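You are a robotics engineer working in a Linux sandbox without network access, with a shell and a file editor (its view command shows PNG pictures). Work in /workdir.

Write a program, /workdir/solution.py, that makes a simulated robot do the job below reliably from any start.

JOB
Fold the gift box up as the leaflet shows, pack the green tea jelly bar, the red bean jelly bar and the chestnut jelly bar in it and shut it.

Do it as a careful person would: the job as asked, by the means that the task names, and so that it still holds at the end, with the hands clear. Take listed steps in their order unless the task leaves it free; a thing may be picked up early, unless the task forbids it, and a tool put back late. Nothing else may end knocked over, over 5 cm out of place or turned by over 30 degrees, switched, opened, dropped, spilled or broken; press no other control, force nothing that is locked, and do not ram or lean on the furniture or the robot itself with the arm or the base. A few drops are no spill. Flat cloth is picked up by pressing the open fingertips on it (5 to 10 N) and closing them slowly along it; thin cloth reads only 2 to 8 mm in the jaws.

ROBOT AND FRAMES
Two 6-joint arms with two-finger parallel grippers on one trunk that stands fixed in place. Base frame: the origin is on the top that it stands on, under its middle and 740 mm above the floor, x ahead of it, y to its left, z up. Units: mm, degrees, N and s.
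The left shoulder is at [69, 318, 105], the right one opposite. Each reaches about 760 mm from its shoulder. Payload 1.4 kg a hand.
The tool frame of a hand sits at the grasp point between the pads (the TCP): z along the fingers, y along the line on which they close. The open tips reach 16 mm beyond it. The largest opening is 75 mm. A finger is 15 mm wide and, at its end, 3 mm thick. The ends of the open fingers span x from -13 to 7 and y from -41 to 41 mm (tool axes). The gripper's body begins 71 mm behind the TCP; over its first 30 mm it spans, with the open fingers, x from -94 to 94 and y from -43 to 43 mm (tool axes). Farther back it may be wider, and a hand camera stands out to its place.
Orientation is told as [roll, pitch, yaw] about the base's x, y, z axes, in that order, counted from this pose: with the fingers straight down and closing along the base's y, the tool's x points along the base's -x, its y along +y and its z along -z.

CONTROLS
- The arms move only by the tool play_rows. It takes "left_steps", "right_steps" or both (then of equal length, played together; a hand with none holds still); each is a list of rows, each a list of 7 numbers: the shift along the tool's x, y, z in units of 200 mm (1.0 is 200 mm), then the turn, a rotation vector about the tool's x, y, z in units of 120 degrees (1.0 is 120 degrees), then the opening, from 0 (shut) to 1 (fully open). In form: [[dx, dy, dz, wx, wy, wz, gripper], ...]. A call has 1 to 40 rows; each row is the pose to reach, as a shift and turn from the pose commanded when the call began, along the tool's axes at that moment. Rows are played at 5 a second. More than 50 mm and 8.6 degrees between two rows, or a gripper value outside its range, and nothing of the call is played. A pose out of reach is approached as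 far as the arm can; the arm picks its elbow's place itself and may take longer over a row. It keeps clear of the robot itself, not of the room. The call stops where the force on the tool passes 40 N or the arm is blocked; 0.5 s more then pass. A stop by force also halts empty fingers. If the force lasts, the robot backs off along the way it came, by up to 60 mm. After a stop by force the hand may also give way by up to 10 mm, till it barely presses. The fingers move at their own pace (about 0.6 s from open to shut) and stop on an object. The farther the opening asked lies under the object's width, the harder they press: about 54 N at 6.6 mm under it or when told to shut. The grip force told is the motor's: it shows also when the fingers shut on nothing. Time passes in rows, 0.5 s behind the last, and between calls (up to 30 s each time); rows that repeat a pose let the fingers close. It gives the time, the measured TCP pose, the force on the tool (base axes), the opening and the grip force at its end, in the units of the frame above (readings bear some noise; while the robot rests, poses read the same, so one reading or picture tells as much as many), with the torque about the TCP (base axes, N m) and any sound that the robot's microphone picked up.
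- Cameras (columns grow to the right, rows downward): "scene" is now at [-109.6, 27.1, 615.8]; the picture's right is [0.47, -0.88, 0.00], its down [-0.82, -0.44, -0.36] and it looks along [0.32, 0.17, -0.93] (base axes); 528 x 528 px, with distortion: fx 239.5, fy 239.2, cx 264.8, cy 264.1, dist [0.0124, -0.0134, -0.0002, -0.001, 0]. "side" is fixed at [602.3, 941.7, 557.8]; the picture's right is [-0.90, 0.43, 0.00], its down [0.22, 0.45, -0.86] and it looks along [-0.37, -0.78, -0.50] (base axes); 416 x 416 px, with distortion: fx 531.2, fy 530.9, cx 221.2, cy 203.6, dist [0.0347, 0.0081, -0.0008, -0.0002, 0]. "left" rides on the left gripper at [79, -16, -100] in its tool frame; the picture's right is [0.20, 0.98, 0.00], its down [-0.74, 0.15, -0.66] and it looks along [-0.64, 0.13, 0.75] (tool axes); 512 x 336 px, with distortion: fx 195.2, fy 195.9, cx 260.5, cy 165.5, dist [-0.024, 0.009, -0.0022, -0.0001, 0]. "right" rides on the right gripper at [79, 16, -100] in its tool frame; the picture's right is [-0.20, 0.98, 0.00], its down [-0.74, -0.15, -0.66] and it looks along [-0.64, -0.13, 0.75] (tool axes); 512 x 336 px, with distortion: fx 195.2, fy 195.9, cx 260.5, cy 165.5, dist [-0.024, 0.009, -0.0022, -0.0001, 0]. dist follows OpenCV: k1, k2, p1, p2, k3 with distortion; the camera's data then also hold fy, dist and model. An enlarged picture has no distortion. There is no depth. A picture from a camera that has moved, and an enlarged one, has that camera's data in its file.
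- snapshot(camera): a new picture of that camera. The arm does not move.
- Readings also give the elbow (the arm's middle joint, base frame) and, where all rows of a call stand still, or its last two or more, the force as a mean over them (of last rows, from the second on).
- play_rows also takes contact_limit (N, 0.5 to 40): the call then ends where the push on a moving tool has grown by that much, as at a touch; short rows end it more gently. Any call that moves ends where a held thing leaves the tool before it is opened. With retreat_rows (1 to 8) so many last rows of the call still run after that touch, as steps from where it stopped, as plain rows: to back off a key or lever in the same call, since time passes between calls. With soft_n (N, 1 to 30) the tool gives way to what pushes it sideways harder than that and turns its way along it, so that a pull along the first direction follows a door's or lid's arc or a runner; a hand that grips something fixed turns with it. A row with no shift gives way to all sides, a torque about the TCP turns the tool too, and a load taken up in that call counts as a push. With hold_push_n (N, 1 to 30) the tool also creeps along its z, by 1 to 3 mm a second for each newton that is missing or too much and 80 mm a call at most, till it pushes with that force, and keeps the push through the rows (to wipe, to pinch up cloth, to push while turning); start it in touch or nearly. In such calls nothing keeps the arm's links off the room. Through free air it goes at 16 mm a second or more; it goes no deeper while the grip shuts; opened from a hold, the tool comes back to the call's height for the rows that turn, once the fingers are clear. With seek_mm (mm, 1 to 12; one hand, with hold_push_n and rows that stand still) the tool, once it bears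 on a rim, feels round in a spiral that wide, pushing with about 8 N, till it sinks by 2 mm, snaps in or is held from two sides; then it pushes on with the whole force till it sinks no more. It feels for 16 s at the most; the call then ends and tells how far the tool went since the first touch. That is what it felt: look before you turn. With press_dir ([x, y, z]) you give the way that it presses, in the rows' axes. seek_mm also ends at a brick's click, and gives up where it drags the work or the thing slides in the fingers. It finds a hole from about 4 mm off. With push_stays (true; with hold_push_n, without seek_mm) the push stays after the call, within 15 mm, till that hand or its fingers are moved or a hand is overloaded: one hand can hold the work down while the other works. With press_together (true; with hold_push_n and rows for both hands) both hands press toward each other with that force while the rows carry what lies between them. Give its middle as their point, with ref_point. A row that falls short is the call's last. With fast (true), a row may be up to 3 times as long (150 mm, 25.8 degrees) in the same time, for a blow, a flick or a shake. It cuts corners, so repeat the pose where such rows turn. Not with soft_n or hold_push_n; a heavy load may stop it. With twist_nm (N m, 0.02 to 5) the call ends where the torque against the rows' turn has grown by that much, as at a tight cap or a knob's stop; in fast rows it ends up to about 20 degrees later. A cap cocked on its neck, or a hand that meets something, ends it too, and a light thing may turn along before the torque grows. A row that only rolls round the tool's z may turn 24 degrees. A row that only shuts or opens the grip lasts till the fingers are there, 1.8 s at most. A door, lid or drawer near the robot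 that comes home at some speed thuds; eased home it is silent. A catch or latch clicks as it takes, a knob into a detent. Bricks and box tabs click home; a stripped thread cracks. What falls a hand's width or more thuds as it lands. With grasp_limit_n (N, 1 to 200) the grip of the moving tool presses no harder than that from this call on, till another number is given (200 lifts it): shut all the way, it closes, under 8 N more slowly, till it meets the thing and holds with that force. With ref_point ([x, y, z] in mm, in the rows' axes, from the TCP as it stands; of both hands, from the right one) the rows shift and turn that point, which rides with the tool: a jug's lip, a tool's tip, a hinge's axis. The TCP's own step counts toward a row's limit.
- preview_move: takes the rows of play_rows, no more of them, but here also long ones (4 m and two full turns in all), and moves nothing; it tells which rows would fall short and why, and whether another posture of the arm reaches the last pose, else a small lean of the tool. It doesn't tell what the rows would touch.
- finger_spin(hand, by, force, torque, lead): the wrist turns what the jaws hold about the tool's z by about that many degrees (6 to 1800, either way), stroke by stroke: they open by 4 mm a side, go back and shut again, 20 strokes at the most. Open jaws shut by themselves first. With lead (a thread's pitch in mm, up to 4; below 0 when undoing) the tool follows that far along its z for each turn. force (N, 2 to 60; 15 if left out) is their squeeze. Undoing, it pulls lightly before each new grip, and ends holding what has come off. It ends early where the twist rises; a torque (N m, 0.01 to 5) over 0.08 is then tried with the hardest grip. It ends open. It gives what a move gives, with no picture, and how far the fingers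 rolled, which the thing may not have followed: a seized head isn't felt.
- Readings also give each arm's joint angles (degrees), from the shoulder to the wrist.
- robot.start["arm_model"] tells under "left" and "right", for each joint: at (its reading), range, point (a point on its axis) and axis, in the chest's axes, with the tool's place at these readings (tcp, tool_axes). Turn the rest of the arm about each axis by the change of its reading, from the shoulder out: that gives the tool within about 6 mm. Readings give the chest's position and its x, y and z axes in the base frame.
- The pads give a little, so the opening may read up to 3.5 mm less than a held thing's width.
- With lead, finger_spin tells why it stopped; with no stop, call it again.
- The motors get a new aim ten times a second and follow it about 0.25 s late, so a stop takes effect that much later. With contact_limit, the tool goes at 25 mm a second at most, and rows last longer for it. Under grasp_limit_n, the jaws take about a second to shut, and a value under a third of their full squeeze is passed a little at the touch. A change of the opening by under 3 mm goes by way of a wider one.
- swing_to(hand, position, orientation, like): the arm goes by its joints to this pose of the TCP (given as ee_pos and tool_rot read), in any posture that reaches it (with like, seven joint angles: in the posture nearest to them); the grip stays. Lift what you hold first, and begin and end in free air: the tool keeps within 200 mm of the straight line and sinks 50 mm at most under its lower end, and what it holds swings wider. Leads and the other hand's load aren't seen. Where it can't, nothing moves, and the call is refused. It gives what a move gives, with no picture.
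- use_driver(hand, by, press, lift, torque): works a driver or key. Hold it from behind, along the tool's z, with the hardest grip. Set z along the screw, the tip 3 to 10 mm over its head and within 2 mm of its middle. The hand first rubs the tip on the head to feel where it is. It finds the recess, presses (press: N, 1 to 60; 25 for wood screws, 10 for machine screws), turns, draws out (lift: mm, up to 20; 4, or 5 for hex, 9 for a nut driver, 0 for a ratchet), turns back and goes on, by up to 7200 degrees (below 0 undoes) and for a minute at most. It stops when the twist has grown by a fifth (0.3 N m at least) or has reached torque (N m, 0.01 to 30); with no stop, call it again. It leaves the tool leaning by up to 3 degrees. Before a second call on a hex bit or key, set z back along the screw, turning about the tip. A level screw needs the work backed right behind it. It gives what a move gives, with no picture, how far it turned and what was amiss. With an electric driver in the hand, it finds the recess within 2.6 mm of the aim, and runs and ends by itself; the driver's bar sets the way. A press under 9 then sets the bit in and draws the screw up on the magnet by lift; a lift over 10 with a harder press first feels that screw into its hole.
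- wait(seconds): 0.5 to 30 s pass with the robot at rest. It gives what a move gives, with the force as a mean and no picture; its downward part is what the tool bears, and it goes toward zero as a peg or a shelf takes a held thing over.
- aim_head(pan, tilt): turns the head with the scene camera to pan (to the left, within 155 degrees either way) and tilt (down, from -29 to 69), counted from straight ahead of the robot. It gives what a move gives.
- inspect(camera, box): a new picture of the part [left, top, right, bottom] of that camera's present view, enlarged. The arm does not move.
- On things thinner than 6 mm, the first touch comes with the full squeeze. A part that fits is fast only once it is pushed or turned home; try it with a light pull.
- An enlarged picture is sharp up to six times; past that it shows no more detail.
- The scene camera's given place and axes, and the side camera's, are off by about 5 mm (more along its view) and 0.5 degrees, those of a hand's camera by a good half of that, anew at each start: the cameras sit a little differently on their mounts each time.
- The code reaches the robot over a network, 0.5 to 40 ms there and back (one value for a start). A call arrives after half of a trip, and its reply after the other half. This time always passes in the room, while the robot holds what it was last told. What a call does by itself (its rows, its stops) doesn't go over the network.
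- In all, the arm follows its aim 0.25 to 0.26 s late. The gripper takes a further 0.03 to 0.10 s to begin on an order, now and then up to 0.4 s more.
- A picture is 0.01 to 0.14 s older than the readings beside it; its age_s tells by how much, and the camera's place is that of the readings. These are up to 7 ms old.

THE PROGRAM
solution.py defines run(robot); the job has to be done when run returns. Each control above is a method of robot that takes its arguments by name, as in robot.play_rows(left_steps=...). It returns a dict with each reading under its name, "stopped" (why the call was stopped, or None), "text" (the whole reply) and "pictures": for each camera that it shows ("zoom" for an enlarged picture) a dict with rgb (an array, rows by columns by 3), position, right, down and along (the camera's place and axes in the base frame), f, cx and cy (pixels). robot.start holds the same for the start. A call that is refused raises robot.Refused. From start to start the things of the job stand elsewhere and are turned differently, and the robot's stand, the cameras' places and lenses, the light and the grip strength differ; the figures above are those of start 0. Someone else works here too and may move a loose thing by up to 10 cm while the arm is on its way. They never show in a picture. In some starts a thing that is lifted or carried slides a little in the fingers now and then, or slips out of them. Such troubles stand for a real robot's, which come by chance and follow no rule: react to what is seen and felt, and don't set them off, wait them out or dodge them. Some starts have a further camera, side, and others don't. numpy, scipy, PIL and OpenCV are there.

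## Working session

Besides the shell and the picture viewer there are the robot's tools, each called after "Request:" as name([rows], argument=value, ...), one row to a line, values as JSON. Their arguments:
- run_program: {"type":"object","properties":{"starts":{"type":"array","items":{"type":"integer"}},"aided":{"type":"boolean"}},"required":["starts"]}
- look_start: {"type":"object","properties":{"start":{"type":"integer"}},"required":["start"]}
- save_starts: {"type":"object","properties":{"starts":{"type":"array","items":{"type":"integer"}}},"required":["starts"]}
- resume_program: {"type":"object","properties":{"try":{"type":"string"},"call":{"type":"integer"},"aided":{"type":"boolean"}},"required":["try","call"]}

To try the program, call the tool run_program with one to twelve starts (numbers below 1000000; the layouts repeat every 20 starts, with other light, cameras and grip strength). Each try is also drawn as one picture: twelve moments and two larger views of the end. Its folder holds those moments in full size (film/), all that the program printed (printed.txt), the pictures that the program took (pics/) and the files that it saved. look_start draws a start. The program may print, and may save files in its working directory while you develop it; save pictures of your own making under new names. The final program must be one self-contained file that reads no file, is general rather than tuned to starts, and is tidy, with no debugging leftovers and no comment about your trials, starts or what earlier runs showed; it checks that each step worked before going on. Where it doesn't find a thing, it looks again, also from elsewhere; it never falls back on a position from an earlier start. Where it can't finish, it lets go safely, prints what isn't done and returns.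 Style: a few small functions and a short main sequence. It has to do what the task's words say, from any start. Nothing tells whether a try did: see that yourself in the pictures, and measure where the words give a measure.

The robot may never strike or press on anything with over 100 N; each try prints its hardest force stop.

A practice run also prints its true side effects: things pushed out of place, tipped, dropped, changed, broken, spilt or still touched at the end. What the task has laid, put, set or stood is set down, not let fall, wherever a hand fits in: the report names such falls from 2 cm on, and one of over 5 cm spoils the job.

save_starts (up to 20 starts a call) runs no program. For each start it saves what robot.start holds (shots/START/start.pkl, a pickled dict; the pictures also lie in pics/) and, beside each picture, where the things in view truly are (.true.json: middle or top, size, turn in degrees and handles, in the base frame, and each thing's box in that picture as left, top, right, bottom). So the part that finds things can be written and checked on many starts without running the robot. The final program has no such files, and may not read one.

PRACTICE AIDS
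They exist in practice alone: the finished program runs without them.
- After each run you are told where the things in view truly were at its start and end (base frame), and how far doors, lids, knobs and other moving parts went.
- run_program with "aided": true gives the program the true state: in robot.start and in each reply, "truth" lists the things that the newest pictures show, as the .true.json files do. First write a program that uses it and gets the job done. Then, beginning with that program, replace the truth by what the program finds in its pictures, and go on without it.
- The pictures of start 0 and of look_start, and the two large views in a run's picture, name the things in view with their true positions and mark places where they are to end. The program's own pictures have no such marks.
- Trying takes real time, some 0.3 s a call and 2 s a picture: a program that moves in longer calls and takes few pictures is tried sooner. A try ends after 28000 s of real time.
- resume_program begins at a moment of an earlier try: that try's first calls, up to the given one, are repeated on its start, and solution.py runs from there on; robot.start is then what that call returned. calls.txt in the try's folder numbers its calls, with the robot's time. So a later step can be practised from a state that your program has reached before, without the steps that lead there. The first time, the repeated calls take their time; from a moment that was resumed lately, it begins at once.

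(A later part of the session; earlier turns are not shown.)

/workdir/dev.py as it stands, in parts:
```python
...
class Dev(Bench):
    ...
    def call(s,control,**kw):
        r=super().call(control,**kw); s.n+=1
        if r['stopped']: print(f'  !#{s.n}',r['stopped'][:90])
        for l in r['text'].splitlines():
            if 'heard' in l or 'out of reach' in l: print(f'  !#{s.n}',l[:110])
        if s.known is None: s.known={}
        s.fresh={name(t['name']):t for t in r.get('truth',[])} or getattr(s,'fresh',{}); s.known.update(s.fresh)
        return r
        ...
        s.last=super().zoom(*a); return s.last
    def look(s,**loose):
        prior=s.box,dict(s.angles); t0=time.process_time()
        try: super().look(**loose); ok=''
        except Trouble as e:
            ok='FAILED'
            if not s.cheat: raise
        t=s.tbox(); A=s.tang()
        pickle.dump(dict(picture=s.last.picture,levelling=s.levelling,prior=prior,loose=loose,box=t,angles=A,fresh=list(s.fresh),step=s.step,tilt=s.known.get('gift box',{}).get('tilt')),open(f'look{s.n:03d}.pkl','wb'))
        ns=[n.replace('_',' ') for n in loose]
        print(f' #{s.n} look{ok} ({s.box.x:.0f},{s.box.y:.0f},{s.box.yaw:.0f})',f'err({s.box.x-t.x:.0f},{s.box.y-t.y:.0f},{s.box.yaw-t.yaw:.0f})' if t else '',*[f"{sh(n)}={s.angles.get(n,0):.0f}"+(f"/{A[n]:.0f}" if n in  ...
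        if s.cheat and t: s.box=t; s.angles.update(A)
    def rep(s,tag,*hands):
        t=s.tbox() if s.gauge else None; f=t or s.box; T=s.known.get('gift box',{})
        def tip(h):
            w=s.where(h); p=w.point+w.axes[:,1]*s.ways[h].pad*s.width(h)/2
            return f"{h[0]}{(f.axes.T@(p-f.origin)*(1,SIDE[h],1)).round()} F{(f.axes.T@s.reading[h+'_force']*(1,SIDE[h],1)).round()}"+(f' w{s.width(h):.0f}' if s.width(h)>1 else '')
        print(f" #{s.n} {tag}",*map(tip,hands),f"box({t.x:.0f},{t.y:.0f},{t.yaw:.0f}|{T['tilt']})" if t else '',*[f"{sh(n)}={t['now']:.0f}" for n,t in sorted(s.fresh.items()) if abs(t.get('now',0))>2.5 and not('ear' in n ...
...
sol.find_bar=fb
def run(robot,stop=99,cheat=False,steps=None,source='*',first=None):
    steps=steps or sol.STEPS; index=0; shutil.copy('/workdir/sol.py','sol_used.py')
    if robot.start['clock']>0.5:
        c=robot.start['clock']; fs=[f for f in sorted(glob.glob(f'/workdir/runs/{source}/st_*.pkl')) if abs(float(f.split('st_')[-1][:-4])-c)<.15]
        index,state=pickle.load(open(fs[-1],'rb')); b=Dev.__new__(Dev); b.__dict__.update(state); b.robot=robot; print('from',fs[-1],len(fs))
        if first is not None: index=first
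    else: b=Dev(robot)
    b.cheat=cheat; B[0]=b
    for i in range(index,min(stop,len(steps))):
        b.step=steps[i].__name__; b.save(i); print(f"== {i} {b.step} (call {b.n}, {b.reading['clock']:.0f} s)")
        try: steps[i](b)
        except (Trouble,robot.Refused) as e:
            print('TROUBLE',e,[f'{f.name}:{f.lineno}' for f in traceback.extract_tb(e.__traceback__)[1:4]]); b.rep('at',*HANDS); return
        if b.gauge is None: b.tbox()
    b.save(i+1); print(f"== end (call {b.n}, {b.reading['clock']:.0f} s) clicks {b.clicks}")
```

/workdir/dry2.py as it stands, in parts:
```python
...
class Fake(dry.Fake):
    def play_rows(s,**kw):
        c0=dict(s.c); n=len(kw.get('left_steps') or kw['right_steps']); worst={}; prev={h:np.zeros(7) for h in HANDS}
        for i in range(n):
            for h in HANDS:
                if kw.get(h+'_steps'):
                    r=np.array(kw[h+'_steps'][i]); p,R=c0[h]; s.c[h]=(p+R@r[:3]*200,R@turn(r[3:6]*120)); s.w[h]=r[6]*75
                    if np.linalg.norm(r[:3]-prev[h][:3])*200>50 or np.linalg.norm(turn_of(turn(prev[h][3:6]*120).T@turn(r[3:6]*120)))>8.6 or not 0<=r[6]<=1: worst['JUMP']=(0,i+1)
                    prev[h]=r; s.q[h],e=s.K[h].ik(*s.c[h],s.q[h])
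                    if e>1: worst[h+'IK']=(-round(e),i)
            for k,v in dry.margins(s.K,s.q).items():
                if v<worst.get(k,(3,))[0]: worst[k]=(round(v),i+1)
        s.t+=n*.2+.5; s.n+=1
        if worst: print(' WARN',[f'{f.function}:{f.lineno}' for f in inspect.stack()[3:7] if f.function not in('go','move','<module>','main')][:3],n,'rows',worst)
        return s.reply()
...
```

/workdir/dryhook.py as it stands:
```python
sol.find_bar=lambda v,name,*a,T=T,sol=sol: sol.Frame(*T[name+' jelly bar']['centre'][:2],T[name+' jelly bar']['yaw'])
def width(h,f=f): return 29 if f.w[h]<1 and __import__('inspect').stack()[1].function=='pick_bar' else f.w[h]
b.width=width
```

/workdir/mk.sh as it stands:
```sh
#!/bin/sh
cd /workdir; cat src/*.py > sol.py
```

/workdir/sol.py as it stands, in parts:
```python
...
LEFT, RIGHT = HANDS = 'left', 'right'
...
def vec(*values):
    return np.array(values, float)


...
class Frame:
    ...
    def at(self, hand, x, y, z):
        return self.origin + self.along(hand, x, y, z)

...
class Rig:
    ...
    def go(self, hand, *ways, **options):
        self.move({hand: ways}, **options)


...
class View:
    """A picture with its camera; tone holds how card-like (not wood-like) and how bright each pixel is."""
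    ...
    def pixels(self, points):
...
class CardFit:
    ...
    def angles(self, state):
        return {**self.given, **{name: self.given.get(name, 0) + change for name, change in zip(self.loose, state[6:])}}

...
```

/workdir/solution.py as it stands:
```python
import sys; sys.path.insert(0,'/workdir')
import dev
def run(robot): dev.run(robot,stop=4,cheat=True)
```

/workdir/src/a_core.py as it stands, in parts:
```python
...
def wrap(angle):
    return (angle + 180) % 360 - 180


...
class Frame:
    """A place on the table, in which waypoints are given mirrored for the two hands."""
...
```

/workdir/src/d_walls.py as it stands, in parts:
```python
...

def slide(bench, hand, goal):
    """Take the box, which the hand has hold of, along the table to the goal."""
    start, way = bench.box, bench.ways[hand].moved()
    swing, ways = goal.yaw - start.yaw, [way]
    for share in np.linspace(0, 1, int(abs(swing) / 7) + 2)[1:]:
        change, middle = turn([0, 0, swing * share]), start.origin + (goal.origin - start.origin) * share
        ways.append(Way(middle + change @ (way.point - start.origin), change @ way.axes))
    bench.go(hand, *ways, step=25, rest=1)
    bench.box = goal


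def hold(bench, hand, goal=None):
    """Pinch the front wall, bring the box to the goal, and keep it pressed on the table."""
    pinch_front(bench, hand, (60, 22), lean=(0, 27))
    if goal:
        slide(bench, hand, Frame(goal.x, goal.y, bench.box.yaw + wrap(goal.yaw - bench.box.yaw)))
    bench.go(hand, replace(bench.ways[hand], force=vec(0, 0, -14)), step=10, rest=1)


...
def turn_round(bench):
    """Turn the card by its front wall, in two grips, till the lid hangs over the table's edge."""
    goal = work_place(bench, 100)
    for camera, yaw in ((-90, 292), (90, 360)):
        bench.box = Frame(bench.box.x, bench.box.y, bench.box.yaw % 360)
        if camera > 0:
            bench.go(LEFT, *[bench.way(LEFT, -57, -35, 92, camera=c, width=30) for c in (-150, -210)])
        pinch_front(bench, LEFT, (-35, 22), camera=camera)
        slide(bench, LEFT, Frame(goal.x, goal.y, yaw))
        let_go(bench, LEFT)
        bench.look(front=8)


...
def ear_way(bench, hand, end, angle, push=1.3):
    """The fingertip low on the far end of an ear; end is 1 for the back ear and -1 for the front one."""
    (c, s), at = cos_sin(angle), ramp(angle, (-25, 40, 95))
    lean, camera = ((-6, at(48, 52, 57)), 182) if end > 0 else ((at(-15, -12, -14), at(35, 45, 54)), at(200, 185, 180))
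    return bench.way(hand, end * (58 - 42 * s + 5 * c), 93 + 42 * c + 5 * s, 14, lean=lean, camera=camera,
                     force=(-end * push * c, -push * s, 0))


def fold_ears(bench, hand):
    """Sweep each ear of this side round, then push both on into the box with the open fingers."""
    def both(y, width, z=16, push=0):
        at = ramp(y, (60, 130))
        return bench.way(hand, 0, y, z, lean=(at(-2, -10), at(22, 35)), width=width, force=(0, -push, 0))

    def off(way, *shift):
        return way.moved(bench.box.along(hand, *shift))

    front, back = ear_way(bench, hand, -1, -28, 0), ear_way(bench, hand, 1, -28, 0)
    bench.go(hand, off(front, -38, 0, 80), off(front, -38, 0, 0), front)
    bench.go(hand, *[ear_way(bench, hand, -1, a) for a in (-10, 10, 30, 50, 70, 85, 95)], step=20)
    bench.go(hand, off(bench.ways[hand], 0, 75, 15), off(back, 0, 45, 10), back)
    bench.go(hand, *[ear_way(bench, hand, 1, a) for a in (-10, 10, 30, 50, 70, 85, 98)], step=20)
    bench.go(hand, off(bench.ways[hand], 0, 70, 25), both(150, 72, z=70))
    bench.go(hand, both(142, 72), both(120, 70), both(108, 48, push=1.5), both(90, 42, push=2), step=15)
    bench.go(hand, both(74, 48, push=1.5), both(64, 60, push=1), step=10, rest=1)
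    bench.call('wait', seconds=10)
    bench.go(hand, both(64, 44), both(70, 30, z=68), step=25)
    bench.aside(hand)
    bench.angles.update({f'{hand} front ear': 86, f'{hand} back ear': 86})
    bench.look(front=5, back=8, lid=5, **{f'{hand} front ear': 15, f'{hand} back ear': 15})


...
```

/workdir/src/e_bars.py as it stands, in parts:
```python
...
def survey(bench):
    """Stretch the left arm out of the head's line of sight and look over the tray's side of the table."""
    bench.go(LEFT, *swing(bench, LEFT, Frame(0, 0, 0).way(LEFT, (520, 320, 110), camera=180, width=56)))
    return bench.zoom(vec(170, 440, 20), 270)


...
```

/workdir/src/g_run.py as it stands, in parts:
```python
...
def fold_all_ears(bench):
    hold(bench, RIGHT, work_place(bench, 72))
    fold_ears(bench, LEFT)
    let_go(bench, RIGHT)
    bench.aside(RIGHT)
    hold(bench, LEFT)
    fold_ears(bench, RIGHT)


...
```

```bash
cd /workdir; python3 - <<'E'
p='src/d_walls.py'; s=open(p).read()
s=s.replace("swing, ways = goal.yaw - start.yaw, [way]","angle, ways = wrap(goal.yaw - start.yaw), [way]").replace("abs(swing)","abs(angle)").replace("swing * share","angle * share")
s=s.replace("slide(bench, hand, Frame(goal.x, goal.y, bench.box.yaw + wrap(goal.yaw - bench.box.yaw)))","slide(bench, hand, goal)")
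s=s.replace("        bench.box = Frame(bench.box.x, bench.box.y, bench.box.yaw % 360)\n","").replace("((-90, 292), (90, 360))","((-90, -68), (90, 0))")
s=s.replace("bench.go(hand, off(front, -38, 0, 80), off(front, -38, 0, 0), front)","bench.go(hand, off(front, -32, 0, 80), off(front, -32, 0, 0), front)")
open(p,'w').write(s)
p='src/e_bars.py'; s=open(p).read()
s=s.replace("(520, 320, 110), camera=180","(550, 320, 100), lean=(-20, 0), camera=180")
open(p,'w').write(s)
p='dev.py'; s=open(p).read()
s=s.replace("    def look(s,","""    def go(s,hand,*ways,**o):
        super().go(hand,*ways,**o); f=sys._getframe(1).f_code.co_name
        if f in s.verbose: s.rep(f'{f[:14]}:{sys._getframe(1).f_lineno}',hand)
    def look(s,""").replace("step=''","step=''; verbose=()").replace("first=None)","first=None,verbose=())").replace("B[0]=b\n","B[0]=b; b.verbose=verbose\n")
open(p,'w').write(s)
E
./mk.sh; python3 dry2.py 0 9 1 14| grep -v "snapped"; sed -i 's/stop=4,/stop=99,/' solution.py
```

```text
 WARN ['fold_ears:750', 'fold_all_ears:993'] 11 rows {'lelbow': (-2, 10)}
 WARN ['fold_ears:752', 'fold_all_ears:993'] 7 rows {'lcam': (-5, 2)}
 WARN ['fold_ears:750', 'fold_all_ears:997'] 11 rows {'relbow': (-2, 10)}
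 WARN ['fold_ears:752', 'fold_all_ears:997'] 7 rows {'rcam': (-5, 2)}
start 0 sim s 469 calls 193
 WARN ['fold_ears:750', 'fold_all_ears:993'] 11 rows {'lelbow': (-2, 10)}
 WARN ['fold_ears:752', 'fold_all_ears:993'] 7 rows {'lcam': (-5, 2)}
 WARN ['fold_ears:750', 'fold_all_ears:997'] 11 rows {'relbow': (-2, 10)}
 WARN ['fold_ears:752', 'fold_all_ears:997'] 7 rows {'rcam': (-5, 2)}
start 9 sim s 477 calls 195
 WARN ['fold_ears:750', 'fold_all_ears:993'] 11 rows {'lelbow': (-2, 10)}
 WARN ['fold_ears:752', 'fold_all_ears:993'] 7 rows {'lcam': (-5, 2)}
 WARN ['fold_ears:750', 'fold_all_ears:997'] 11 rows {'relbow': (-2, 10)}
 WARN ['fold_ears:752', 'fold_all_ears:997'] 7 rows {'rcam': (-5, 2)}
start 1 sim s 468 calls 193
 WARN ['fold_ears:750', 'fold_all_ears:993'] 11 rows {'lelbow': (-2, 10)}
 WARN ['fold_ears:752', 'fold_all_ears:993'] 7 rows {'lcam': (-5, 2)}
 WARN ['fold_ears:750', 'fold_all_ears:997'] 11 rows {'relbow': (-2, 10)}
 WARN ['fold_ears:752', 'fold_all_ears:997'] 7 rows {'rcam': (-5, 2)}
start 14 sim s 483 calls 199
```

```bash
cd /workdir; sed -i 's/(at(-15, -12, -14), at(35, 45, 54))/(at(-11, -11, -13), at(35, 45, 54))/; s/off(bench.ways\[hand\], 0, 75, 15)/off(bench.ways[hand], 8, 65, 15)/' src/d_walls.py; sed -i 's/work_place(bench, 72)/work_place(bench, 70)/' src/g_run.py; ./mk.sh;  python3 dry2.py 0
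```

```text
 WARN ['fold_ears:750', 'fold_all_ears:993'] 11 rows {'lelbow': (2, 10)}
 WARN ['fold_ears:750', 'fold_all_ears:997'] 11 rows {'relbow': (2, 10)}
snapped True
snapped True
start 0 sim s 469 calls 193
```

Request:
run_program(starts=[16,3,7,10], aided=true)

```text
start 16: the program ran to its end; ended at 259 s after 117 calls; force stops 0; side effects: gift front is still touched; picture: runs/062_start16/film.png
truly, at the start (base frame, mm): gift box middle [207.0, 135.0, 1.0], turned 80.0 degrees; green tea jelly bar middle [205.0, 420.0, 13.0], turned -7.0 degrees; gift box inside top [203.0, 136.0, 2.0], turned 80.0 degrees; red bean jelly bar middle [218.0, 491.0, 13.0], turned -14.0 degrees; chestnut jelly bar middle [230.0, 562.0, 13.0], turned -8.0 degrees; sweets tray middle [218.0, 491.0, 6.0], turned -10.0 degrees; gift box right inner wall middle [238.0, 310.0, 1.0], turned to 0.0 degrees (shut 90.0, open 0.0); gift box left front ear middle [266.0, 5.0, 1.0], turned to -0.0 degrees (shut 90.0, open 0.0); gift box left inner wall middle [176.0, -40.0, 1.0], turned to 0.0 degrees (shut 90.0, open 0.0); gift box right lid wing middle [63.0, 269.0, 1.0], turned to 0.0 degrees (shut 90.0, open 0.0); gift box right back ear middle [149.0, 265.0, 1.0], turned to 0.0 degrees (shut 90.0, open 0.0); gift box right wall top middle [233.0, 283.0, 1.0], turned to 0.0 degrees (shut 90.0, open 0.0); gift box left wall top middle [181.0, -13.0, 1.0], turned to 0.0 degrees (shut 90.0, open 0.0); gift box right outer wall middle [228.0, 255.0, 1.0], turned to 0.0 degrees (shut 90.0, open 0.0); gift box left outer wall middle [186.0, 15.0, 1.0], turned to -0.0 degrees (shut 90.0, open 0.0); gift box right front ear middle [307.0, 237.0, 1.0],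 turned to -0.0 degrees (shut 90.0, open 0.0)
truly, at the end (base frame, mm): gift box middle [270.0, 3.0, 1.0], turned -89.0 degrees; green tea jelly bar middle [205.0, 420.0, 13.0], turned -7.0 degrees; gift box inside top [274.0, 3.0, 2.0], turned -89.0 degrees; red bean jelly bar middle [218.0, 491.0, 13.0], turned -14.0 degrees; chestnut jelly bar middle [230.0, 562.0, 13.0], turned -8.0 degrees; gift box left front ear middle [237.0, 96.0, 26.0], turned to 90.4 degrees (shut 90.0, open 0.0); gift box front wall middle [214.0, 3.0, 27.0], turned to 89.8 degrees (shut 90.0, open 0.0); gift box left outer wall middle [268.0, 125.0, 1.0], turned to 0.1 degrees (shut 90.0, open 0.0); gift box left back ear middle [308.0, 98.0, 32.0], turned to 89.2 degrees (shut 90.0, open 0.0); gift box left wall top middle [267.0, 154.0, 1.0], turned to -0.4 degrees (shut 90.0, open 0.0); gift box right lid wing middle [359.0, -102.0, 106.0], turned to 0.3 degrees (shut 90.0, open 0.0); gift box left inner wall middle [267.0, 181.0, 1.0], turned to 0.4 degrees (shut 90.0, open 0.0); gift box back wall middle [333.0, 4.0, 26.0], turned to 73.0 degrees (shut 90.0, open 0.0); gift box right inner wall middle [272.0, -175.0, 1.0], turned to -0.0 degrees (shut 90.0, open 0.0); gift box right back ear middle [311.0, -92.0, 32.0], turned to 84.6 degrees (shut 90.0, open 0.0); gift box right wall top middle [272.0, -147.0, 1.0], turned to -0.0 degrees (shut 90.0, open 0.0)
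truly, parts that move: gift box right inner wall turns from 90 (shut) to 0 (open) degrees: 0 at the start, 0 to 0 on the way, -0 at the end; gift box left front ear turns from 90 (shut) to 0 (open) degrees: -0 at the start, -13.8 to 151.7 on the way, 90.4 at the end; gift box left inner wall turns from 90 (shut) to 0 (open) degrees: 0 at the start, 0 to 1.2 on the way, 0.4 at the end; gift box right lid wing turns from 90 (shut) to 0 (open) degrees: 0 at the start, 0 to 0.6 on the way, 0.3 at the end; gift box right back ear turns from 90 (shut) to 0 (open) degrees: 0 at the start, -23.8 to 142.5 on the way, 84.6 at the end; gift box right wall top turns from 90 (shut) to 0 (open) degrees: 0 at the start, 0 to 0 on the way, -0 at the end; gift box left wall top turns from 90 (shut) to 0 (open) degrees: 0 at the start, -0.9 to 0 on the way, -0.4 at the end; gift box right outer wall turns from 90 (shut) to 0 (open) degrees: 0 at the start, 0 to 0.2 on the way, 0.1 at the end
== 0 prepare (call 2, 1 s)
 cal [ 0.2  0.2 -0.  -9.1  3.1 -0.8] [-38.1  -5.6   4.1] [-3.8  0.4  1.6] 7
 cal [ 0.6  0.1 -0.2 -4.   2.  -4.9] [-16.7   3.7  -1.1] [-2.9 -1.5 -0.4] 8
gauge [-0.7 -2.5  0. ] yaw 0.2 edge 342.0
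== 1 fold_front_wall (call 39, 57 s)
 #46 look (269,50,166) err(0,1,0)
 #57 look (269,49,166) err(0,0,-0) front=88
== 2 turn_round (call 57, 110 s)
 #64 look (240,5,-68) err(0,1,-0) front=86/86
 #72 look (239,3,-0) err(0,2,-0) front=86/86
== 3 fold_back_wall (call 72, 137 s)
 #84 look (238,3,-0) err(1,1,1) front=86 back=88 lid=-1
== 4 fold_all_ears (call 84, 178 s)
 #99 look (270,1,-0) err(1,1,-0) front=89/90 back=148/74 lid=7/1 Lfe=86/90 Lbe=86
 #116 look (269,2,1) err(0,2,0) front=90/90 back=74/73 lid=-0/0 Rfe=84/91 Rbe=86
== 5 first_side (call 116, 257 s)
  !#117 right hand out of reach, approached as far as the arm can: row 5 (row 5: joint 4 at its end (1 is at the shoul
TROUBLE a pose was out of reach ['first_side:1001', 'right_back_wall:766', 'go:32']
 #117 at l[-52.  67.  21.] F[-0. -0. 13.] w1 r[ 73. 210. 112.] F[ 1.  1. -1.] box(269,0,1|0) back=73 front=90 Rbe=85

start 3: the program ran to its end; ended at 492 s after 234 calls; force stops 0; side effects: none; picture: runs/062_start3/film.png
truly, at the start (base frame, mm): gift box middle [183.0, 92.0, 1.0], turned 86.0 degrees; green tea jelly bar middle [146.0, 431.0, 13.0], turned 15.0 degrees; gift box inside top [179.0, 92.0, 2.0], turned 86.0 degrees; red bean jelly bar middle [130.0, 501.0, 13.0], turned 8.0 degrees; chestnut jelly bar middle [115.0, 571.0, 13.0], turned 14.0 degrees; gift box right front ear middle [271.0, 204.0, 1.0], turned to -0.0 degrees (shut 90.0, open 0.0); gift box right inner wall middle [194.0, 270.0, 1.0], turned to 0.0 degrees (shut 90.0, open 0.0); gift box right wall top middle [192.0, 242.0, 1.0], turned to 0.0 degrees (shut 90.0, open 0.0); gift box right outer wall middle [191.0, 213.0, 1.0], turned to 0.0 degrees (shut 90.0, open 0.0); gift box front wall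 middle [264.0, 87.0, 1.0], turned to 0.0 degrees (shut 90.0, open 0.0); gift box right back ear middle [110.0, 214.0, 1.0], turned to 0.0 degrees (shut 90.0, open 0.0); gift box left front ear middle [256.0, -31.0, 1.0], turned to -0.0 degrees (shut 90.0, open 0.0); gift box left inner wall middle [172.0, -86.0, 1.0], turned to 0.0 degrees (shut 90.0, open 0.0); gift box left wall top middle [173.0, -58.0, 1.0], turned to 0.0 degrees (shut 90.0, open 0.0); sweets tray middle [130.0, 501.0, 6.0], turned 12.0 degrees; gift box left outer wall middle [175.0, -30.0, 1.0], turned to -0.0 degrees (shut 90.0, open 0.0)
truly, at the end (base frame, mm): gift box middle [253.0, 40.0, 1.0], turned -84.0 degrees; green tea jelly bar middle [254.0, 7.0, 11.0], turned 9.0 degrees; gift box inside top [257.0, 41.0, 2.0], turned -84.0 degrees; red bean jelly bar middle [249.0, 38.0, 11.0], turned 8.0 degrees; chestnut jelly bar middle [245.0, 81.0, 11.0], turned 6.0 degrees; gift box right wall top middle [267.0, -97.0, 34.0], turned to 52.3 degrees (shut 90.0, open 0.0); gift box right front ear middle [230.0, -58.0, 27.0], turned to 85.6 degrees (shut 90.0, open 0.0); gift box right outer wall middle [265.0, -76.0, 17.0], turned to 36.3 degrees (shut 90.0, open 0.0); gift box right inner wall middle [265.0, -76.0, 51.0], turned to 57.0 degrees (shut 90.0, open 0.0); gift box left lid wing middle [299.0, 153.0, 110.0], turned to 1.4 degrees (shut 90.0, open 0.0); gift box left inner wall middle [233.0, 217.0, 1.0], turned to 0.3 degrees (shut 90.0, open 0.0); gift box right back ear middle [296.0, -48.0, 27.0], turned to 92.0 degrees (shut 90.0, open 0.0); gift box left wall top middle [236.0, 190.0, 1.0], turned to 0.4 degrees (shut 90.0, open 0.0); gift box left back ear middle [276.0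, 138.0, 27.0], turned to 86.7 degrees (shut 90.0, open 0.0); gift box left outer wall middle [239.0, 162.0, 1.0], turned to 0.1 degrees (shut 90.0, open 0.0); gift box left front ear middle [207.0, 137.0, 27.0], turned to 73.0 degrees (shut 90.0, open 0.0)
truly, parts that move: gift box right front ear turns from 90 (shut) to 0 (open) degrees: -0 at the start, -12.6 to 167.6 on the way, 85.6 at the end; gift box right inner wall turns from 90 (shut) to 0 (open) degrees: 0 at the start, 0 to 107.1 on the way, 57 at the end; gift box right wall top turns from 90 (shut) to 0 (open) degrees: 0 at the start, 0 to 100.5 on the way, 52.3 at the end; gift box right outer wall turns from 90 (shut) to 0 (open) degrees: 0 at the start, 0 to 90.5 on the way, 36.3 at the end; gift box front wall turns from 90 (shut) to 0 (open) degrees: 0 at the start, 0 to 143.8 on the way, 85.7 at the end; gift box right back ear turns from 90 (shut) to 0 (open) degrees: 0 at the start, -23.6 to 156.9 on the way, 92 at the end; gift box left front ear turns from 90 (shut) to 0 (open) degrees: -0 at the start, -12.6 to 150.9 on the way, 73 at the end; gift box left inner wall turns from 90 (shut) to 0 (open) degrees: 0 at the start, 0 to 1 on the way, 0.3 at the end
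== 0 prepare (call 2, 2 s)
 cal [-0.3 -0.1 -0.2  0.2  0.6  2.9] [-5.9 -1.1 -3.5] [ 1.1 -2.1 -2. ] 7
 cal [ 0.2  0.3 -0.1 -2.  -1.1 -3.8] [-10.4  -3.9  -2.4] [-0.3 -1.2 -3.4] 7
gauge [-3.3 -2.1  0. ] yaw 0.8 edge 340.0
== 1 fold_front_wall (call 39, 56 s)
 #46 look (257,52,172) err(-0,1,0)
 #53 look (266,50,172) err(0,1,0)
 #64 look (265,51,172) err(0,1,1) front=88/86
== 2 turn_round (call 64, 116 s)
 #71 look (239,5,-68) err(1,1,1) front=86/86
 #79 look (240,1,-1) err(0,2,0) front=86/86
== 3 fold_back_wall (call 79, 143 s)
 #91 look (239,-0,-1) err(1,1,0) front=86 back=85 lid=2
== 4 fold_all_ears (call 91, 183 s)
 #106 look (269,-0,-1) err(1,2,0) front=89/90 back=147/75 lid=9/1 Lfe=86/90 Lbe=84
 #123 look (269,0,-1) err(0,1,0) front=90/90 back=73/73 lid=1/0 Rfe=83/90 Rbe=87
== 5 first_side (call 123, 264 s)
snapped True
 #137 lookFAILED (269,-1,-1) err(1,0,0) front=90/90 back=73/88 lid=0/1 Rside=88
 #144 look (268,1,-1) err(1,2,-0) front=87 back=87 lid=3 Rside=47/47
== 6 second_side (call 144, 305 s)
snapped True
 #159 look (283,38,0) err(1,2,0) front=88/90 back=88/89 lid=2/-0 Lside=87
 #172 look (260,-67,-0) err(1,2,-0) front=86 back=85/86 lid=1/-0 Lside=0
== 7 pack_all (call 172, 354 s)
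 #184 look (254,-70,-2) err(1,2,1) lid=1/-0
 #196 look (254,-70,-2) err(1,2,1) lid=1/-0
 #208 look (254,-70,-2) err(1,2,1) lid=1/-0
== 8 wings (call 208, 437 s)
 #219 lookFAILED (264,0,0) err(4,4,3) lid=-0/5 Rwing=94/3
 #232 lookFAILED (260,-4,-3) err(9,-43,-10) lid=5/6 Lwing=94/1
== 9 tuck (call 232, 487 s)
  !#234 right hand out of reach, approached as far as the arm can: row 3 (row 3: the arm would meet the robot's body; 
TROUBLE a pose was out of reach ['tuck:1040', 'go:32', 'go:263']
 #234 at l[ 65. 227. 110.] F[-1. -0. -0.] r[-93. 185.   4.] F[ 0.  0. -1.] box(250,38,6|0) Lfe=73 Rbe=92 Rfe=86 Rlin=57 Rrim=52 Rside=36

start 7: the program ran to its end; ended at 263 s after 118 calls; force stops 0; side effects: gift front is still touched; picture: runs/062_start7/film.png
truly, at the start (base frame, mm): gift box middle [207.0, 104.0, 1.0], turned 105.0 degrees; green tea jelly bar middle [115.0, 468.0, 13.0], turned -93.0 degrees; gift box inside top [203.0, 103.0, 2.0], turned 105.0 degrees; red bean jelly bar middle [187.0, 460.0, 13.0], turned -100.0 degrees; chestnut jelly bar middle [259.0, 452.0, 13.0], turned -94.0 degrees; sweets tray middle [187.0, 460.0, 6.0], turned -96.0 degrees; gift box left inner wall middle [253.0, -68.0, 1.0], turned to 0.0 degrees (shut 90.0, open 0.0); gift box left wall top middle [246.0, -41.0, 1.0], turned to 0.0 degrees (shut 90.0, open 0.0); gift box left front ear middle [316.0, 11.0, 1.0], turned to -0.0 degrees (shut 90.0, open 0.0); gift box left outer wall middle [239.0, -14.0, 1.0], turned to -0.0 degrees (shut 90.0, open 0.0); gift box right inner wall middle [161.0, 276.0, 1.0], turned to 0.0 degrees (shut 90.0, open 0.0); gift box left back ear middle [160.0, -31.0, 1.0], turned to 0.0 degrees (shut 90.0,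 open 0.0); gift box right wall top middle [168.0, 249.0, 1.0], turned to 0.0 degrees (shut 90.0, open 0.0); gift box right front ear middle [254.0, 239.0, 1.0], turned to -0.0 degrees (shut 90.0, open 0.0); gift box right outer wall middle [176.0, 222.0, 1.0], turned to 0.0 degrees (shut 90.0, open 0.0); gift box left lid wing middle [76.0, -42.0, 1.0], turned to 0.0 degrees (shut 90.0, open 0.0)
truly, at the end (base frame, mm): gift box middle [269.0, -1.0, 1.0], turned -88.0 degrees; green tea jelly bar middle [115.0, 468.0, 13.0], turned -93.0 degrees; gift box inside top [273.0, -1.0, 2.0], turned -88.0 degrees; red bean jelly bar middle [187.0, 460.0, 13.0], turned -100.0 degrees; chestnut jelly bar middle [259.0, 452.0, 13.0], turned -94.0 degrees; gift box left front ear middle [234.0, 92.0, 26.0], turned to 88.8 degrees (shut 90.0, open 0.0); gift box right lid wing middle [328.0, -106.0, 110.0], turned to 0.2 degrees (shut 90.0, open 0.0); gift box front wall middle [213.0, -3.0, 27.0], turned to 89.4 degrees (shut 90.0, open 0.0); gift box left outer wall middle [266.0, 121.0, 1.0], turned to 0.1 degrees (shut 90.0, open 0.0); gift box left back ear middle [298.0, 93.0, 26.0], turned to 89.4 degrees (shut 90.0, open 0.0); gift box left wall top middle [265.0, 149.0, 1.0], turned to -0.3 degrees (shut 90.0, open 0.0); gift box left inner wall middle [264.0, 177.0, 1.0], turned to 0.6 degrees (shut 90.0, open 0.0); gift box right back ear middle [304.0, -95.0, 26.0], turned to 87.0 degrees (shut 90.0, open 0.0); gift box back wall middle [325.0, 0.0, 27.0], turned to 89.1 degrees (shut 90.0, open 0.0); gift box left lid wing middle [322.0, 107.0, 110.0], turned to 0.1 degrees (shut 90.0, open 0.0); gift box right inner wall middle [274.0, -179.0, 1.0], turned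 to -0.0 degrees (shut 90.0, open 0.0)
truly, parts that move: gift box left inner wall turns from 90 (shut) to 0 (open) degrees: 0 at the start, 0 to 1 on the way, 0.6 at the end; gift box left wall top turns from 90 (shut) to 0 (open) degrees: 0 at the start, -0.7 to 0 on the way, -0.3 at the end; gift box left front ear turns from 90 (shut) to 0 (open) degrees: -0 at the start, -11.1 to 149.3 on the way, 88.8 at the end; gift box left outer wall turns from 90 (shut) to 0 (open) degrees: -0 at the start, -0.7 to 0.3 on the way, 0.1 at the end; gift box right inner wall turns from 90 (shut) to 0 (open) degrees: 0 at the start, -0.1 to 0 on the way, -0 at the end; gift box left back ear turns from 90 (shut) to 0 (open) degrees: 0 at the start, -19.6 to 150.5 on the way, 89.4 at the end; gift box right wall top turns from 90 (shut) to 0 (open) degrees: 0 at the start, -0.1 to 0 on the way, -0 at the end; gift box right front ear turns from 90 (shut) to 0 (open) degrees: -0 at the start, -11.1 to 150.4 on the way, 89.6 at the end
== 0 prepare (call 2, 2 s)
 cal [0.  0.2 0.2 0.8 0.5 0.1] [10.8  4.1 -2.9] [-0.3  1.3 -6.2] 8
 cal [-1.2  0.2  0.1 -0.5 -0.6  1. ] [-1.   4.6 -4.1] [ 1.2  1.  -1.8] 8
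gauge [8.1 4.3 0. ] yaw -0.5 edge 349.0
== 1 fold_front_wall (call 39, 57 s)
 #46 look (275,64,-166) err(-0,0,-1)
 #57 look (272,63,-165) err(-1,0,-1) front=87/85
== 2 turn_round (call 57, 111 s)
 #63 look (249,6,-68) err(-1,0,-0) front=85/85
 #71 look (249,1,-1) err(-1,1,-1) front=86/85
== 3 fold_back_wall (call 71, 136 s)
 #83 look (248,1,-1) err(-1,0,-0) front=86 back=88 lid=2
== 4 fold_all_ears (call 83, 176 s)
 #98 look (275,3,0) err(-1,0,-1) front=91/91 back=148/75 lid=6/0 Lfe=86/89 Lbe=85
 #115 look (276,4,1) err(-1,0,-1) front=89/89 back=75/75 lid=1/0 Rfe=87/90 Rbe=88
== 5 first_side (call 115, 255 s)
  !#118 right hand out of reach, approached as far as the arm can: row 6 (row 6: joint 4 at its end (1 is at the shoul
TROUBLE a pose was out of reach ['first_side:1001', 'right_back_wall:768', 'go:32']
 #118 at l[-58.  62.  22.] F[-0.  3. 17.] w1 r[ 81. 155. 104.] F[2. 0. 1.] box(277,3,2|0) back=89 front=89

start 10: the program ran to its end; ended at 310 s after 138 calls; force stops 1, the hardest at 40 N; side effects: gift right inner is still touched; picture: runs/062_start10/film.png
truly, at the start (base frame, mm): gift box middle [208.0, 73.0, 1.0], turned 68.0 degrees; green tea jelly bar middle [220.0, 541.0, 13.0], turned -174.0 degrees; gift box inside top [205.0, 75.0, 2.0], turned 68.0 degrees; red bean jelly bar middle [224.0, 469.0, 13.0], turned 179.0 degrees; chestnut jelly bar middle [228.0, 397.0, 13.0], turned -175.0 degrees; sweets tray middle [224.0, 469.0, 6.0], turned -177.0 degrees; gift box left front ear middle [239.0, -66.0, 1.0], turned to -0.0 degrees (shut 90.0, open 0.0); gift box left inner wall middle [142.0, -92.0, 1.0], turned to 0.0 degrees (shut 90.0, open 0.0); gift box left wall top middle [152.0, -66.0, 1.0], turned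 to 0.0 degrees (shut 90.0, open 0.0); gift box left outer wall middle [163.0, -40.0, 1.0], turned to -0.0 degrees (shut 90.0, open 0.0); gift box front wall middle [284.0, 42.0, 1.0], turned to 0.0 degrees (shut 90.0, open 0.0); gift box right inner wall middle [275.0, 238.0, 1.0], turned to 0.0 degrees (shut 90.0, open 0.0); gift box right lid wing middle [95.0, 234.0, 1.0], turned to 0.0 degrees (shut 90.0, open 0.0); gift box right back ear middle [178.0, 213.0, 1.0], turned to 0.0 degrees (shut 90.0, open 0.0); gift box right wall top middle [265.0, 212.0, 1.0], turned to 0.0 degrees (shut 90.0, open 0.0); gift box left back ear middle [90.0, -6.0, 1.0], turned to 0.0 degrees (shut 90.0, open 0.0)
truly, at the end (base frame, mm): gift box middle [269.0, 6.0, 1.0], turned -89.0 degrees; green tea jelly bar middle [220.0, 541.0, 13.0], turned -174.0 degrees; gift box inside top [273.0, 6.0, 2.0], turned -89.0 degrees; red bean jelly bar middle [224.0, 469.0, 13.0], turned 179.0 degrees; chestnut jelly bar middle [228.0, 397.0, 13.0], turned -175.0 degrees; gift box right front ear middle [237.0, -88.0, 27.0], turned to 90.6 degrees (shut 90.0, open 0.0); gift box right inner wall middle [270.0, -97.0, 51.0], turned to 67.3 degrees (shut 90.0, open 0.0); gift box right wall top middle [271.0, -122.0, 44.0], turned to 50.9 degrees (shut 90.0, open 0.0); gift box right outer wall middle [271.0, -106.0, 21.0], turned to 50.7 degrees (shut 90.0, open 0.0); gift box front wall middle [211.0, 5.0, 27.0], turned to 85.8 degrees (shut 90.0, open 0.0); gift box right back ear middle [303.0, -89.0, 26.0], turned to 86.3 degrees (shut 90.0, open 0.0); gift box right lid wing middle [329.0, -100.0, 110.0], turned to 0.1 degrees (shut 90.0, open 0.0); gift box lid middle [328.0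, 7.0, 108.0], turned to 1.4 degrees (shut 90.0, open 0.0); gift box back wall middle [326.0, 7.0, 27.0], turned to 87.8 degrees (shut 90.0, open 0.0); gift box left inner wall middle [267.0, 184.0, 2.0], turned to 0.4 degrees (shut 90.0, open 0.0); gift box left lid wing middle [327.0, 113.0, 110.0], turned to 0.1 degrees (shut 90.0, open 0.0)
truly, parts that move: gift box left front ear turns from 90 (shut) to 0 (open) degrees: -0 at the start, -11.9 to 148.8 on the way, 88.4 at the end; gift box left inner wall turns from 90 (shut) to 0 (open) degrees: 0 at the start, 0 to 1 on the way, 0.4 at the end; gift box left wall top turns from 90 (shut) to 0 (open) degrees: 0 at the start, -0.8 to 0.5 on the way, 0.5 at the end; gift box left outer wall turns from 90 (shut) to 0 (open) degrees: -0 at the start, -0.6 to 7 on the way, 0.8 at the end; gift box front wall turns from 90 (shut) to 0 (open) degrees: 0 at the start, 0 to 143.4 on the way, 85.8 at the end; gift box right inner wall turns from 90 (shut) to 0 (open) degrees: 0 at the start, 0 to 107.7 on the way, 67.3 at the end; gift box right lid wing turns from 90 (shut) to 0 (open) degrees: 0 at the start, 0 to 0.2 on the way, 0.1 at the end; gift box right back ear turns from 90 (shut) to 0 (open) degrees: 0 at the start, -24.2 to 145 on the way, 86.3 at the end
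== 0 prepare (call 2, 1 s)
 cal [-0.   0.2  0.4 -0.9  2.3 -0.2] [-7.6 -4.1 -0.9] [ 3.  -1.1 -5.9] 7
 cal [-0.1  0.3  0.3  2.9  0.5  3. ] [10.  -3.5 -6.2] [-0.3 -0.7  2.3] 8
gauge [-1.8 -1.   0. ] yaw 0.0 edge 341.0
== 1 fold_front_wall (call 39, 58 s)
 #46 look (277,44,155) err(-1,0,-0)
 #57 look (276,44,154) err(-1,-0,0) front=87
== 2 turn_round (call 57, 112 s)
 #64 look (236,5,-68) err(-0,1,0) front=85/85
 #72 look (241,2,0) err(1,1,0) front=85/85
== 3 fold_back_wall (call 72, 141 s)
 #84 look (240,1,-0) err(-0,0,-0) front=86 back=83 lid=4
== 4 fold_all_ears (call 84, 182 s)
 #99 look (267,1,0) err(-0,0,0) front=89/90 back=150/75 lid=8/1 Lfe=83/89 Lbe=83
 #116 look (268,2,1) err(0,0,-0) front=89/90 back=77/76 lid=1/1 Rfe=86/92 Rbe=87
== 5 first_side (call 116, 262 s)
snapped True
 #130 lookFAILED (268,2,1) err(2,-1,0) front=90/90 back=76/88 lid=1/1 Rside=88
 #137 look (266,3,1) err(-0,1,-0) front=86 back=88 lid=2 Rside=50/50
== 6 second_side (call 137, 306 s)
  !#138 stopped in row 11 (right hand): the force on the tool passed its limit at 40 N (the readin
TROUBLE stopped in row 11 (right hand): the force on the tool passed its limit at 40 N (the readings are from after the stop); the commanded pose is now the measured one ['second_side:1012', 'hold:629', 'pinch_front:611']
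 #138 at l[ 28. 265. 110.] F[-0.  0.  0.] r[-56.  76.  56.] F[-0.  1. -0.] w40 box(267,5,1|0) back=88 front=86 Rlin=67 Rrim=51 Rside=51
```

```bash
cd /workdir; python3 - <<'E'
p='dev.py'; s=open(p).read()
s=s.replace("s.box=t; s.angles.update(A)","s.box=t; s.angles.update({n:a for n,a in A.items() if n in s.fresh})")
s=s.replace("    def look(s,","""    def peek(s,half=130,at=(0,0,30),cam='side',hand=LEFT):
        c=s.robot.start['pictures'].get(cam) if cam not in s.cams else s.cams[cam]
        if c is None: c=s.call('snapshot',camera=cam)['pictures'][cam]
        s.cams={**s.cams,cam:c}; v=View(c); P=s.box.at(hand,*at); k=half*c['f']/((P-v.eye)@v.axes[:,2]); u=np.clip(v.pixels(P),k,vec(*v.rgb.shape[1::-1])-k)
        s.call('inspect',camera=cam,box=[int(x) for x in (*u-k,*u+k)])
    def look(s,""").replace("step=''; verbose=()","step=''; verbose=(); cams={}")
open(p,'w').write(s)
E
ls runs/062_start3/pics | tr '\n' ' ' | cut -c 300-; python3 viz.py 062_start3 4 390 "27:35"; grep -n "def rollway" -A3 steps.py; grep -h "roll\|pinch\|click\|raise\|down\|tilt" runs/04[678]_start0/printed.txt | cut -c1-200
```

```text
png 017_left.json 017_left.png 020_left.json 020_left.png 022_left.json 022_left.png 025_left.json 025_left.png 029_right.json 029_right.png 031_right.json 031_right.png 033_right.json 033_right.png 036_right.json 036_right.png 038_right.json 038_right.png 041_right.json 041_right.png 043_right.json 043_right.png 046_right.json 046_right.png 056_zoom.json 056_zoom.png 064_zoom.json 064_zoom.png 079_zoom.json 079_zoom.png 087_zoom.json 087_zoom.png 097_zoom.json 097_zoom.png 112_zoom.json 112_zoom.png 130_zoom.json 130_zoom.png 150_zoom.json 150_zoom.png 165_zoom.json 165_zoom.png 166_zoom.json 166_zoom.png 173_zoom.json 173_zoom.png 189_zoom.json 189_zoom.png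 190_zoom.json 190_zoom.png 204_zoom.json 204_zoom.png 206_zoom.json 206_zoom.png 209_left.json 209_left.png 218_zoom.json 218_zoom.png 220_zoom.json 220_zoom.png 222_left.json 222_left.png 231_zoom.json 231_zoom.png 233_zoom.json 233_zoom.png 235_left.json 235_left.png 244_zoom.json 244_zoom.png 255_zoom.json 255_zoom.png 256_zoom.json 256_zoom.png 269_zoom.json 269_zoom.png 270_zoom.json 270_zoom.png 
runs/062_start3 8
107:def rollway(g,h,f):
108-    c,s=cs(f); I=lambda *v: np.interp(f,[20,45,90,120,150,180],v); r=I(35,36,38,40,41,41)
109-    return g.box.way(h,-10,93-r*s+I(5,4,1,-1,-2,-3),52+r*c+I(1,2,3,1,0,0),(-24,I(35,32,22,12,5,2)),180,I(30,52,54,44,28,7),(0,I(-2.8,-2.2,0,0,0,0),I(-1,-2.2,-3,-1.5,0,0)),-1)
110-def side(g,h):
#122 roll70: l tip[-13.  60.  65.] F[-0.  0.  1.] w53 box(267,-42,1|-180,0) Rinner=13 Router=90 Rwalltop=63 front=89
#123 roll90: l tip[-14.  62.  47.] F[ 1. -0.  1.] w53 box(267,-42,1|-180,0) Rinner=11 Router=86 Rwalltop=94 front=89
#124 roll120: l tip[-12.  55.  33.] F[-0.  0.  1.] w44 box(267,-42,1|-180,0) Rinner=18 Router=89 Rwalltop=101 front=89
#125 roll135: l tip[-10.  64.  25.] F[ 1. -1.  1.] w34 g2 box(267,-42,1|-180,0) Rinner=35 Router=89 Rwalltop=101 front=89
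#126 roll150: l tip[-9. 72. 19.] F[-1.  2. -0.] w26 g1 box(267,-42,1|-180,0) Rinner=48 Router=89 Rwalltop=101 front=89
#127 roll165: l tip[-9. 80. 17.] F[0. 1. 2.] w17 g4 box(267,-42,1|-180,0) Rinner=63 Router=89 Rwalltop=100 front=89
#128 pinch: l tip[-9. 94. 17.] F[ 1. -1.  4.] w6 g43 box(268,-42,1|-180,0) Rinner=104 Router=90 Rwalltop=77 front=89
dict_keys(['stopped', 'text', 'clock', 'left_ee_pos', 'left_tool_rot', 'left_force', 'left_moment', 'left_gripper_width', 'left_grip_force', 'left_joint angles', 'left_elbow', 'right_ee_pos', 'right_t
#134 tilt: r tip[  1. 229.   8.] F[0. 1. 1.] g42 l tip[-9. 96. 17.] F[ 0. -1.  6.] w6 g42 box(267,-41,17|-180,10) Rinner=102 Router=90 Rwalltop=79 back=88 front=89
#138 down: r tip[ -1. 183.  25.] F[-0.  1. -1.] g42 l tip[-9. 93. 17.] F[1. 2. 4.] w6 g41 box(267,-43,6|-180,3) Linner=7 Louter=13 Lwalltop=8 Rinner=101 Router=90 Rwalltop=79 front=89
#139 raise: r tip[ -0. 137.  81.] F[0. 2. 1.] g42 box(267,-43,6|-181,3) Linner=6 Louter=59 Lwalltop=7 Rinner=101 Router=90 Rwalltop=79
#140 raise: r tip[-7. 82. 89.] F[1. 3. 1.] g42 box(266,-43,6|-181,3) Linner=13 Louter=90 Lwalltop=20 Rinner=101 Router=90 Rwalltop=79
    g.go(**{h:[rollway(g,h,f) for f in (35,50,70,90,105,120,135,150,165)]},step=12,hold=1); g.rep('roll',h)
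    if s.strict: s.rep('STOP',L,R); raise SystemError('stop')
#143 pinch: r tip[-9. 96. 11.] F[-0. -2. -0.] w6 g54 box(267,-41,2|-180,0) Linner=103 Louter=90 Lwalltop=77 Rinner=103 Router=90 Rwalltop=78 front=89
!! ['heard: click, click'] None
```

View /workdir/tmp/a.png

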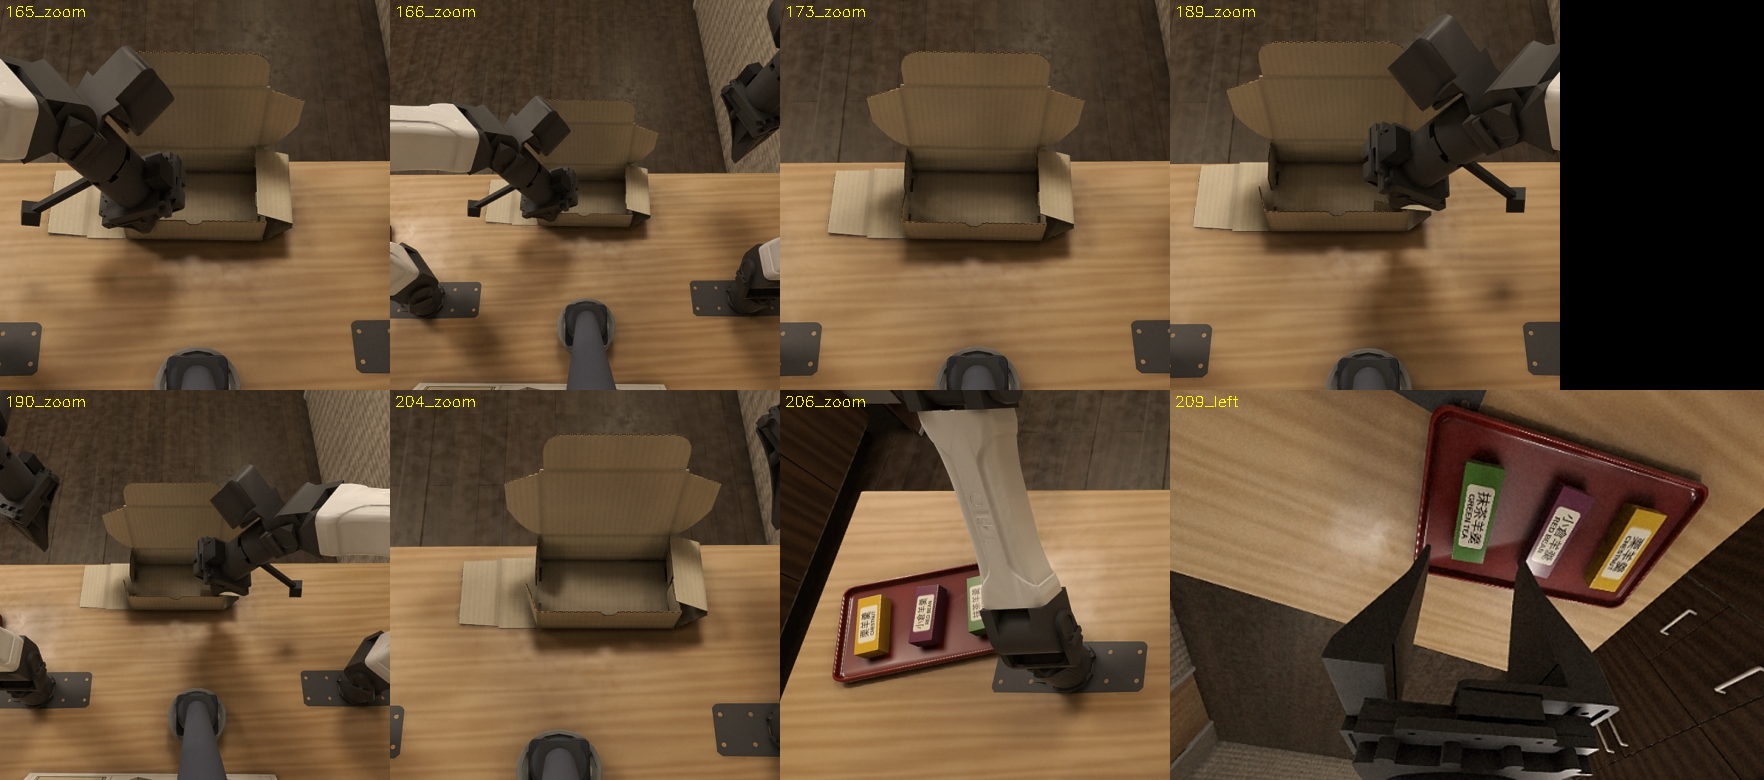

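```bash
cd /workdir; sed -i "s/if v<worst.get(k,(3,))\[0\]: worst\[k\]=(round(v),i+1)/if v<worst.get(k,(14 if k[1]=='J' else 3,))[0]: worst[k]=(round(v),i+1)/" dry2.py; python3 dry2.py 7; grep -n "" src/d_walls.py | sed -n '/def right_back_wall/,+6p'
```

```text
 WARN ['find:23', 'prepare:986'] 9 rows {'rJ4': (14, 1)}
 WARN ['fold_ears:750', 'fold_all_ears:993'] 11 rows {'lelbow': (3, 10)}
 WARN ['fold_ears:750', 'fold_all_ears:997'] 11 rows {'relbow': (3, 10)}
 WARN ['right_back_wall:766', 'first_side:1001'] 10 rows {'rJ4': (11, 6)}
 WARN ['right_back_wall:767', 'first_side:1001'] 10 rows {'rJ4': (9, 7)}
 WARN ['right_back_wall:768', 'first_side:1001'] 6 rows {'rJ4': (5, 6)}
snapped True
snapped True
start 7 sim s 472 calls 192
179:def right_back_wall(bench, hand):
180:    """Push the back wall upright again by its lid."""
181:    bench.go(hand, bench.way(hand, 110, 175, 115, lean=(8, 55), camera=180), lid_way(bench, hand, 55, 0))
182:    bench.go(hand, *[lid_way(bench, hand, a, 1.2) for a in (65, 80, 90, 98)], step=20, rest=2)
183:    bench.go(hand, lid_way(bench, hand, 75, 0), bench.way(hand, 80, 180, 105, lean=(15, 48), camera=180))
184:
185:
```

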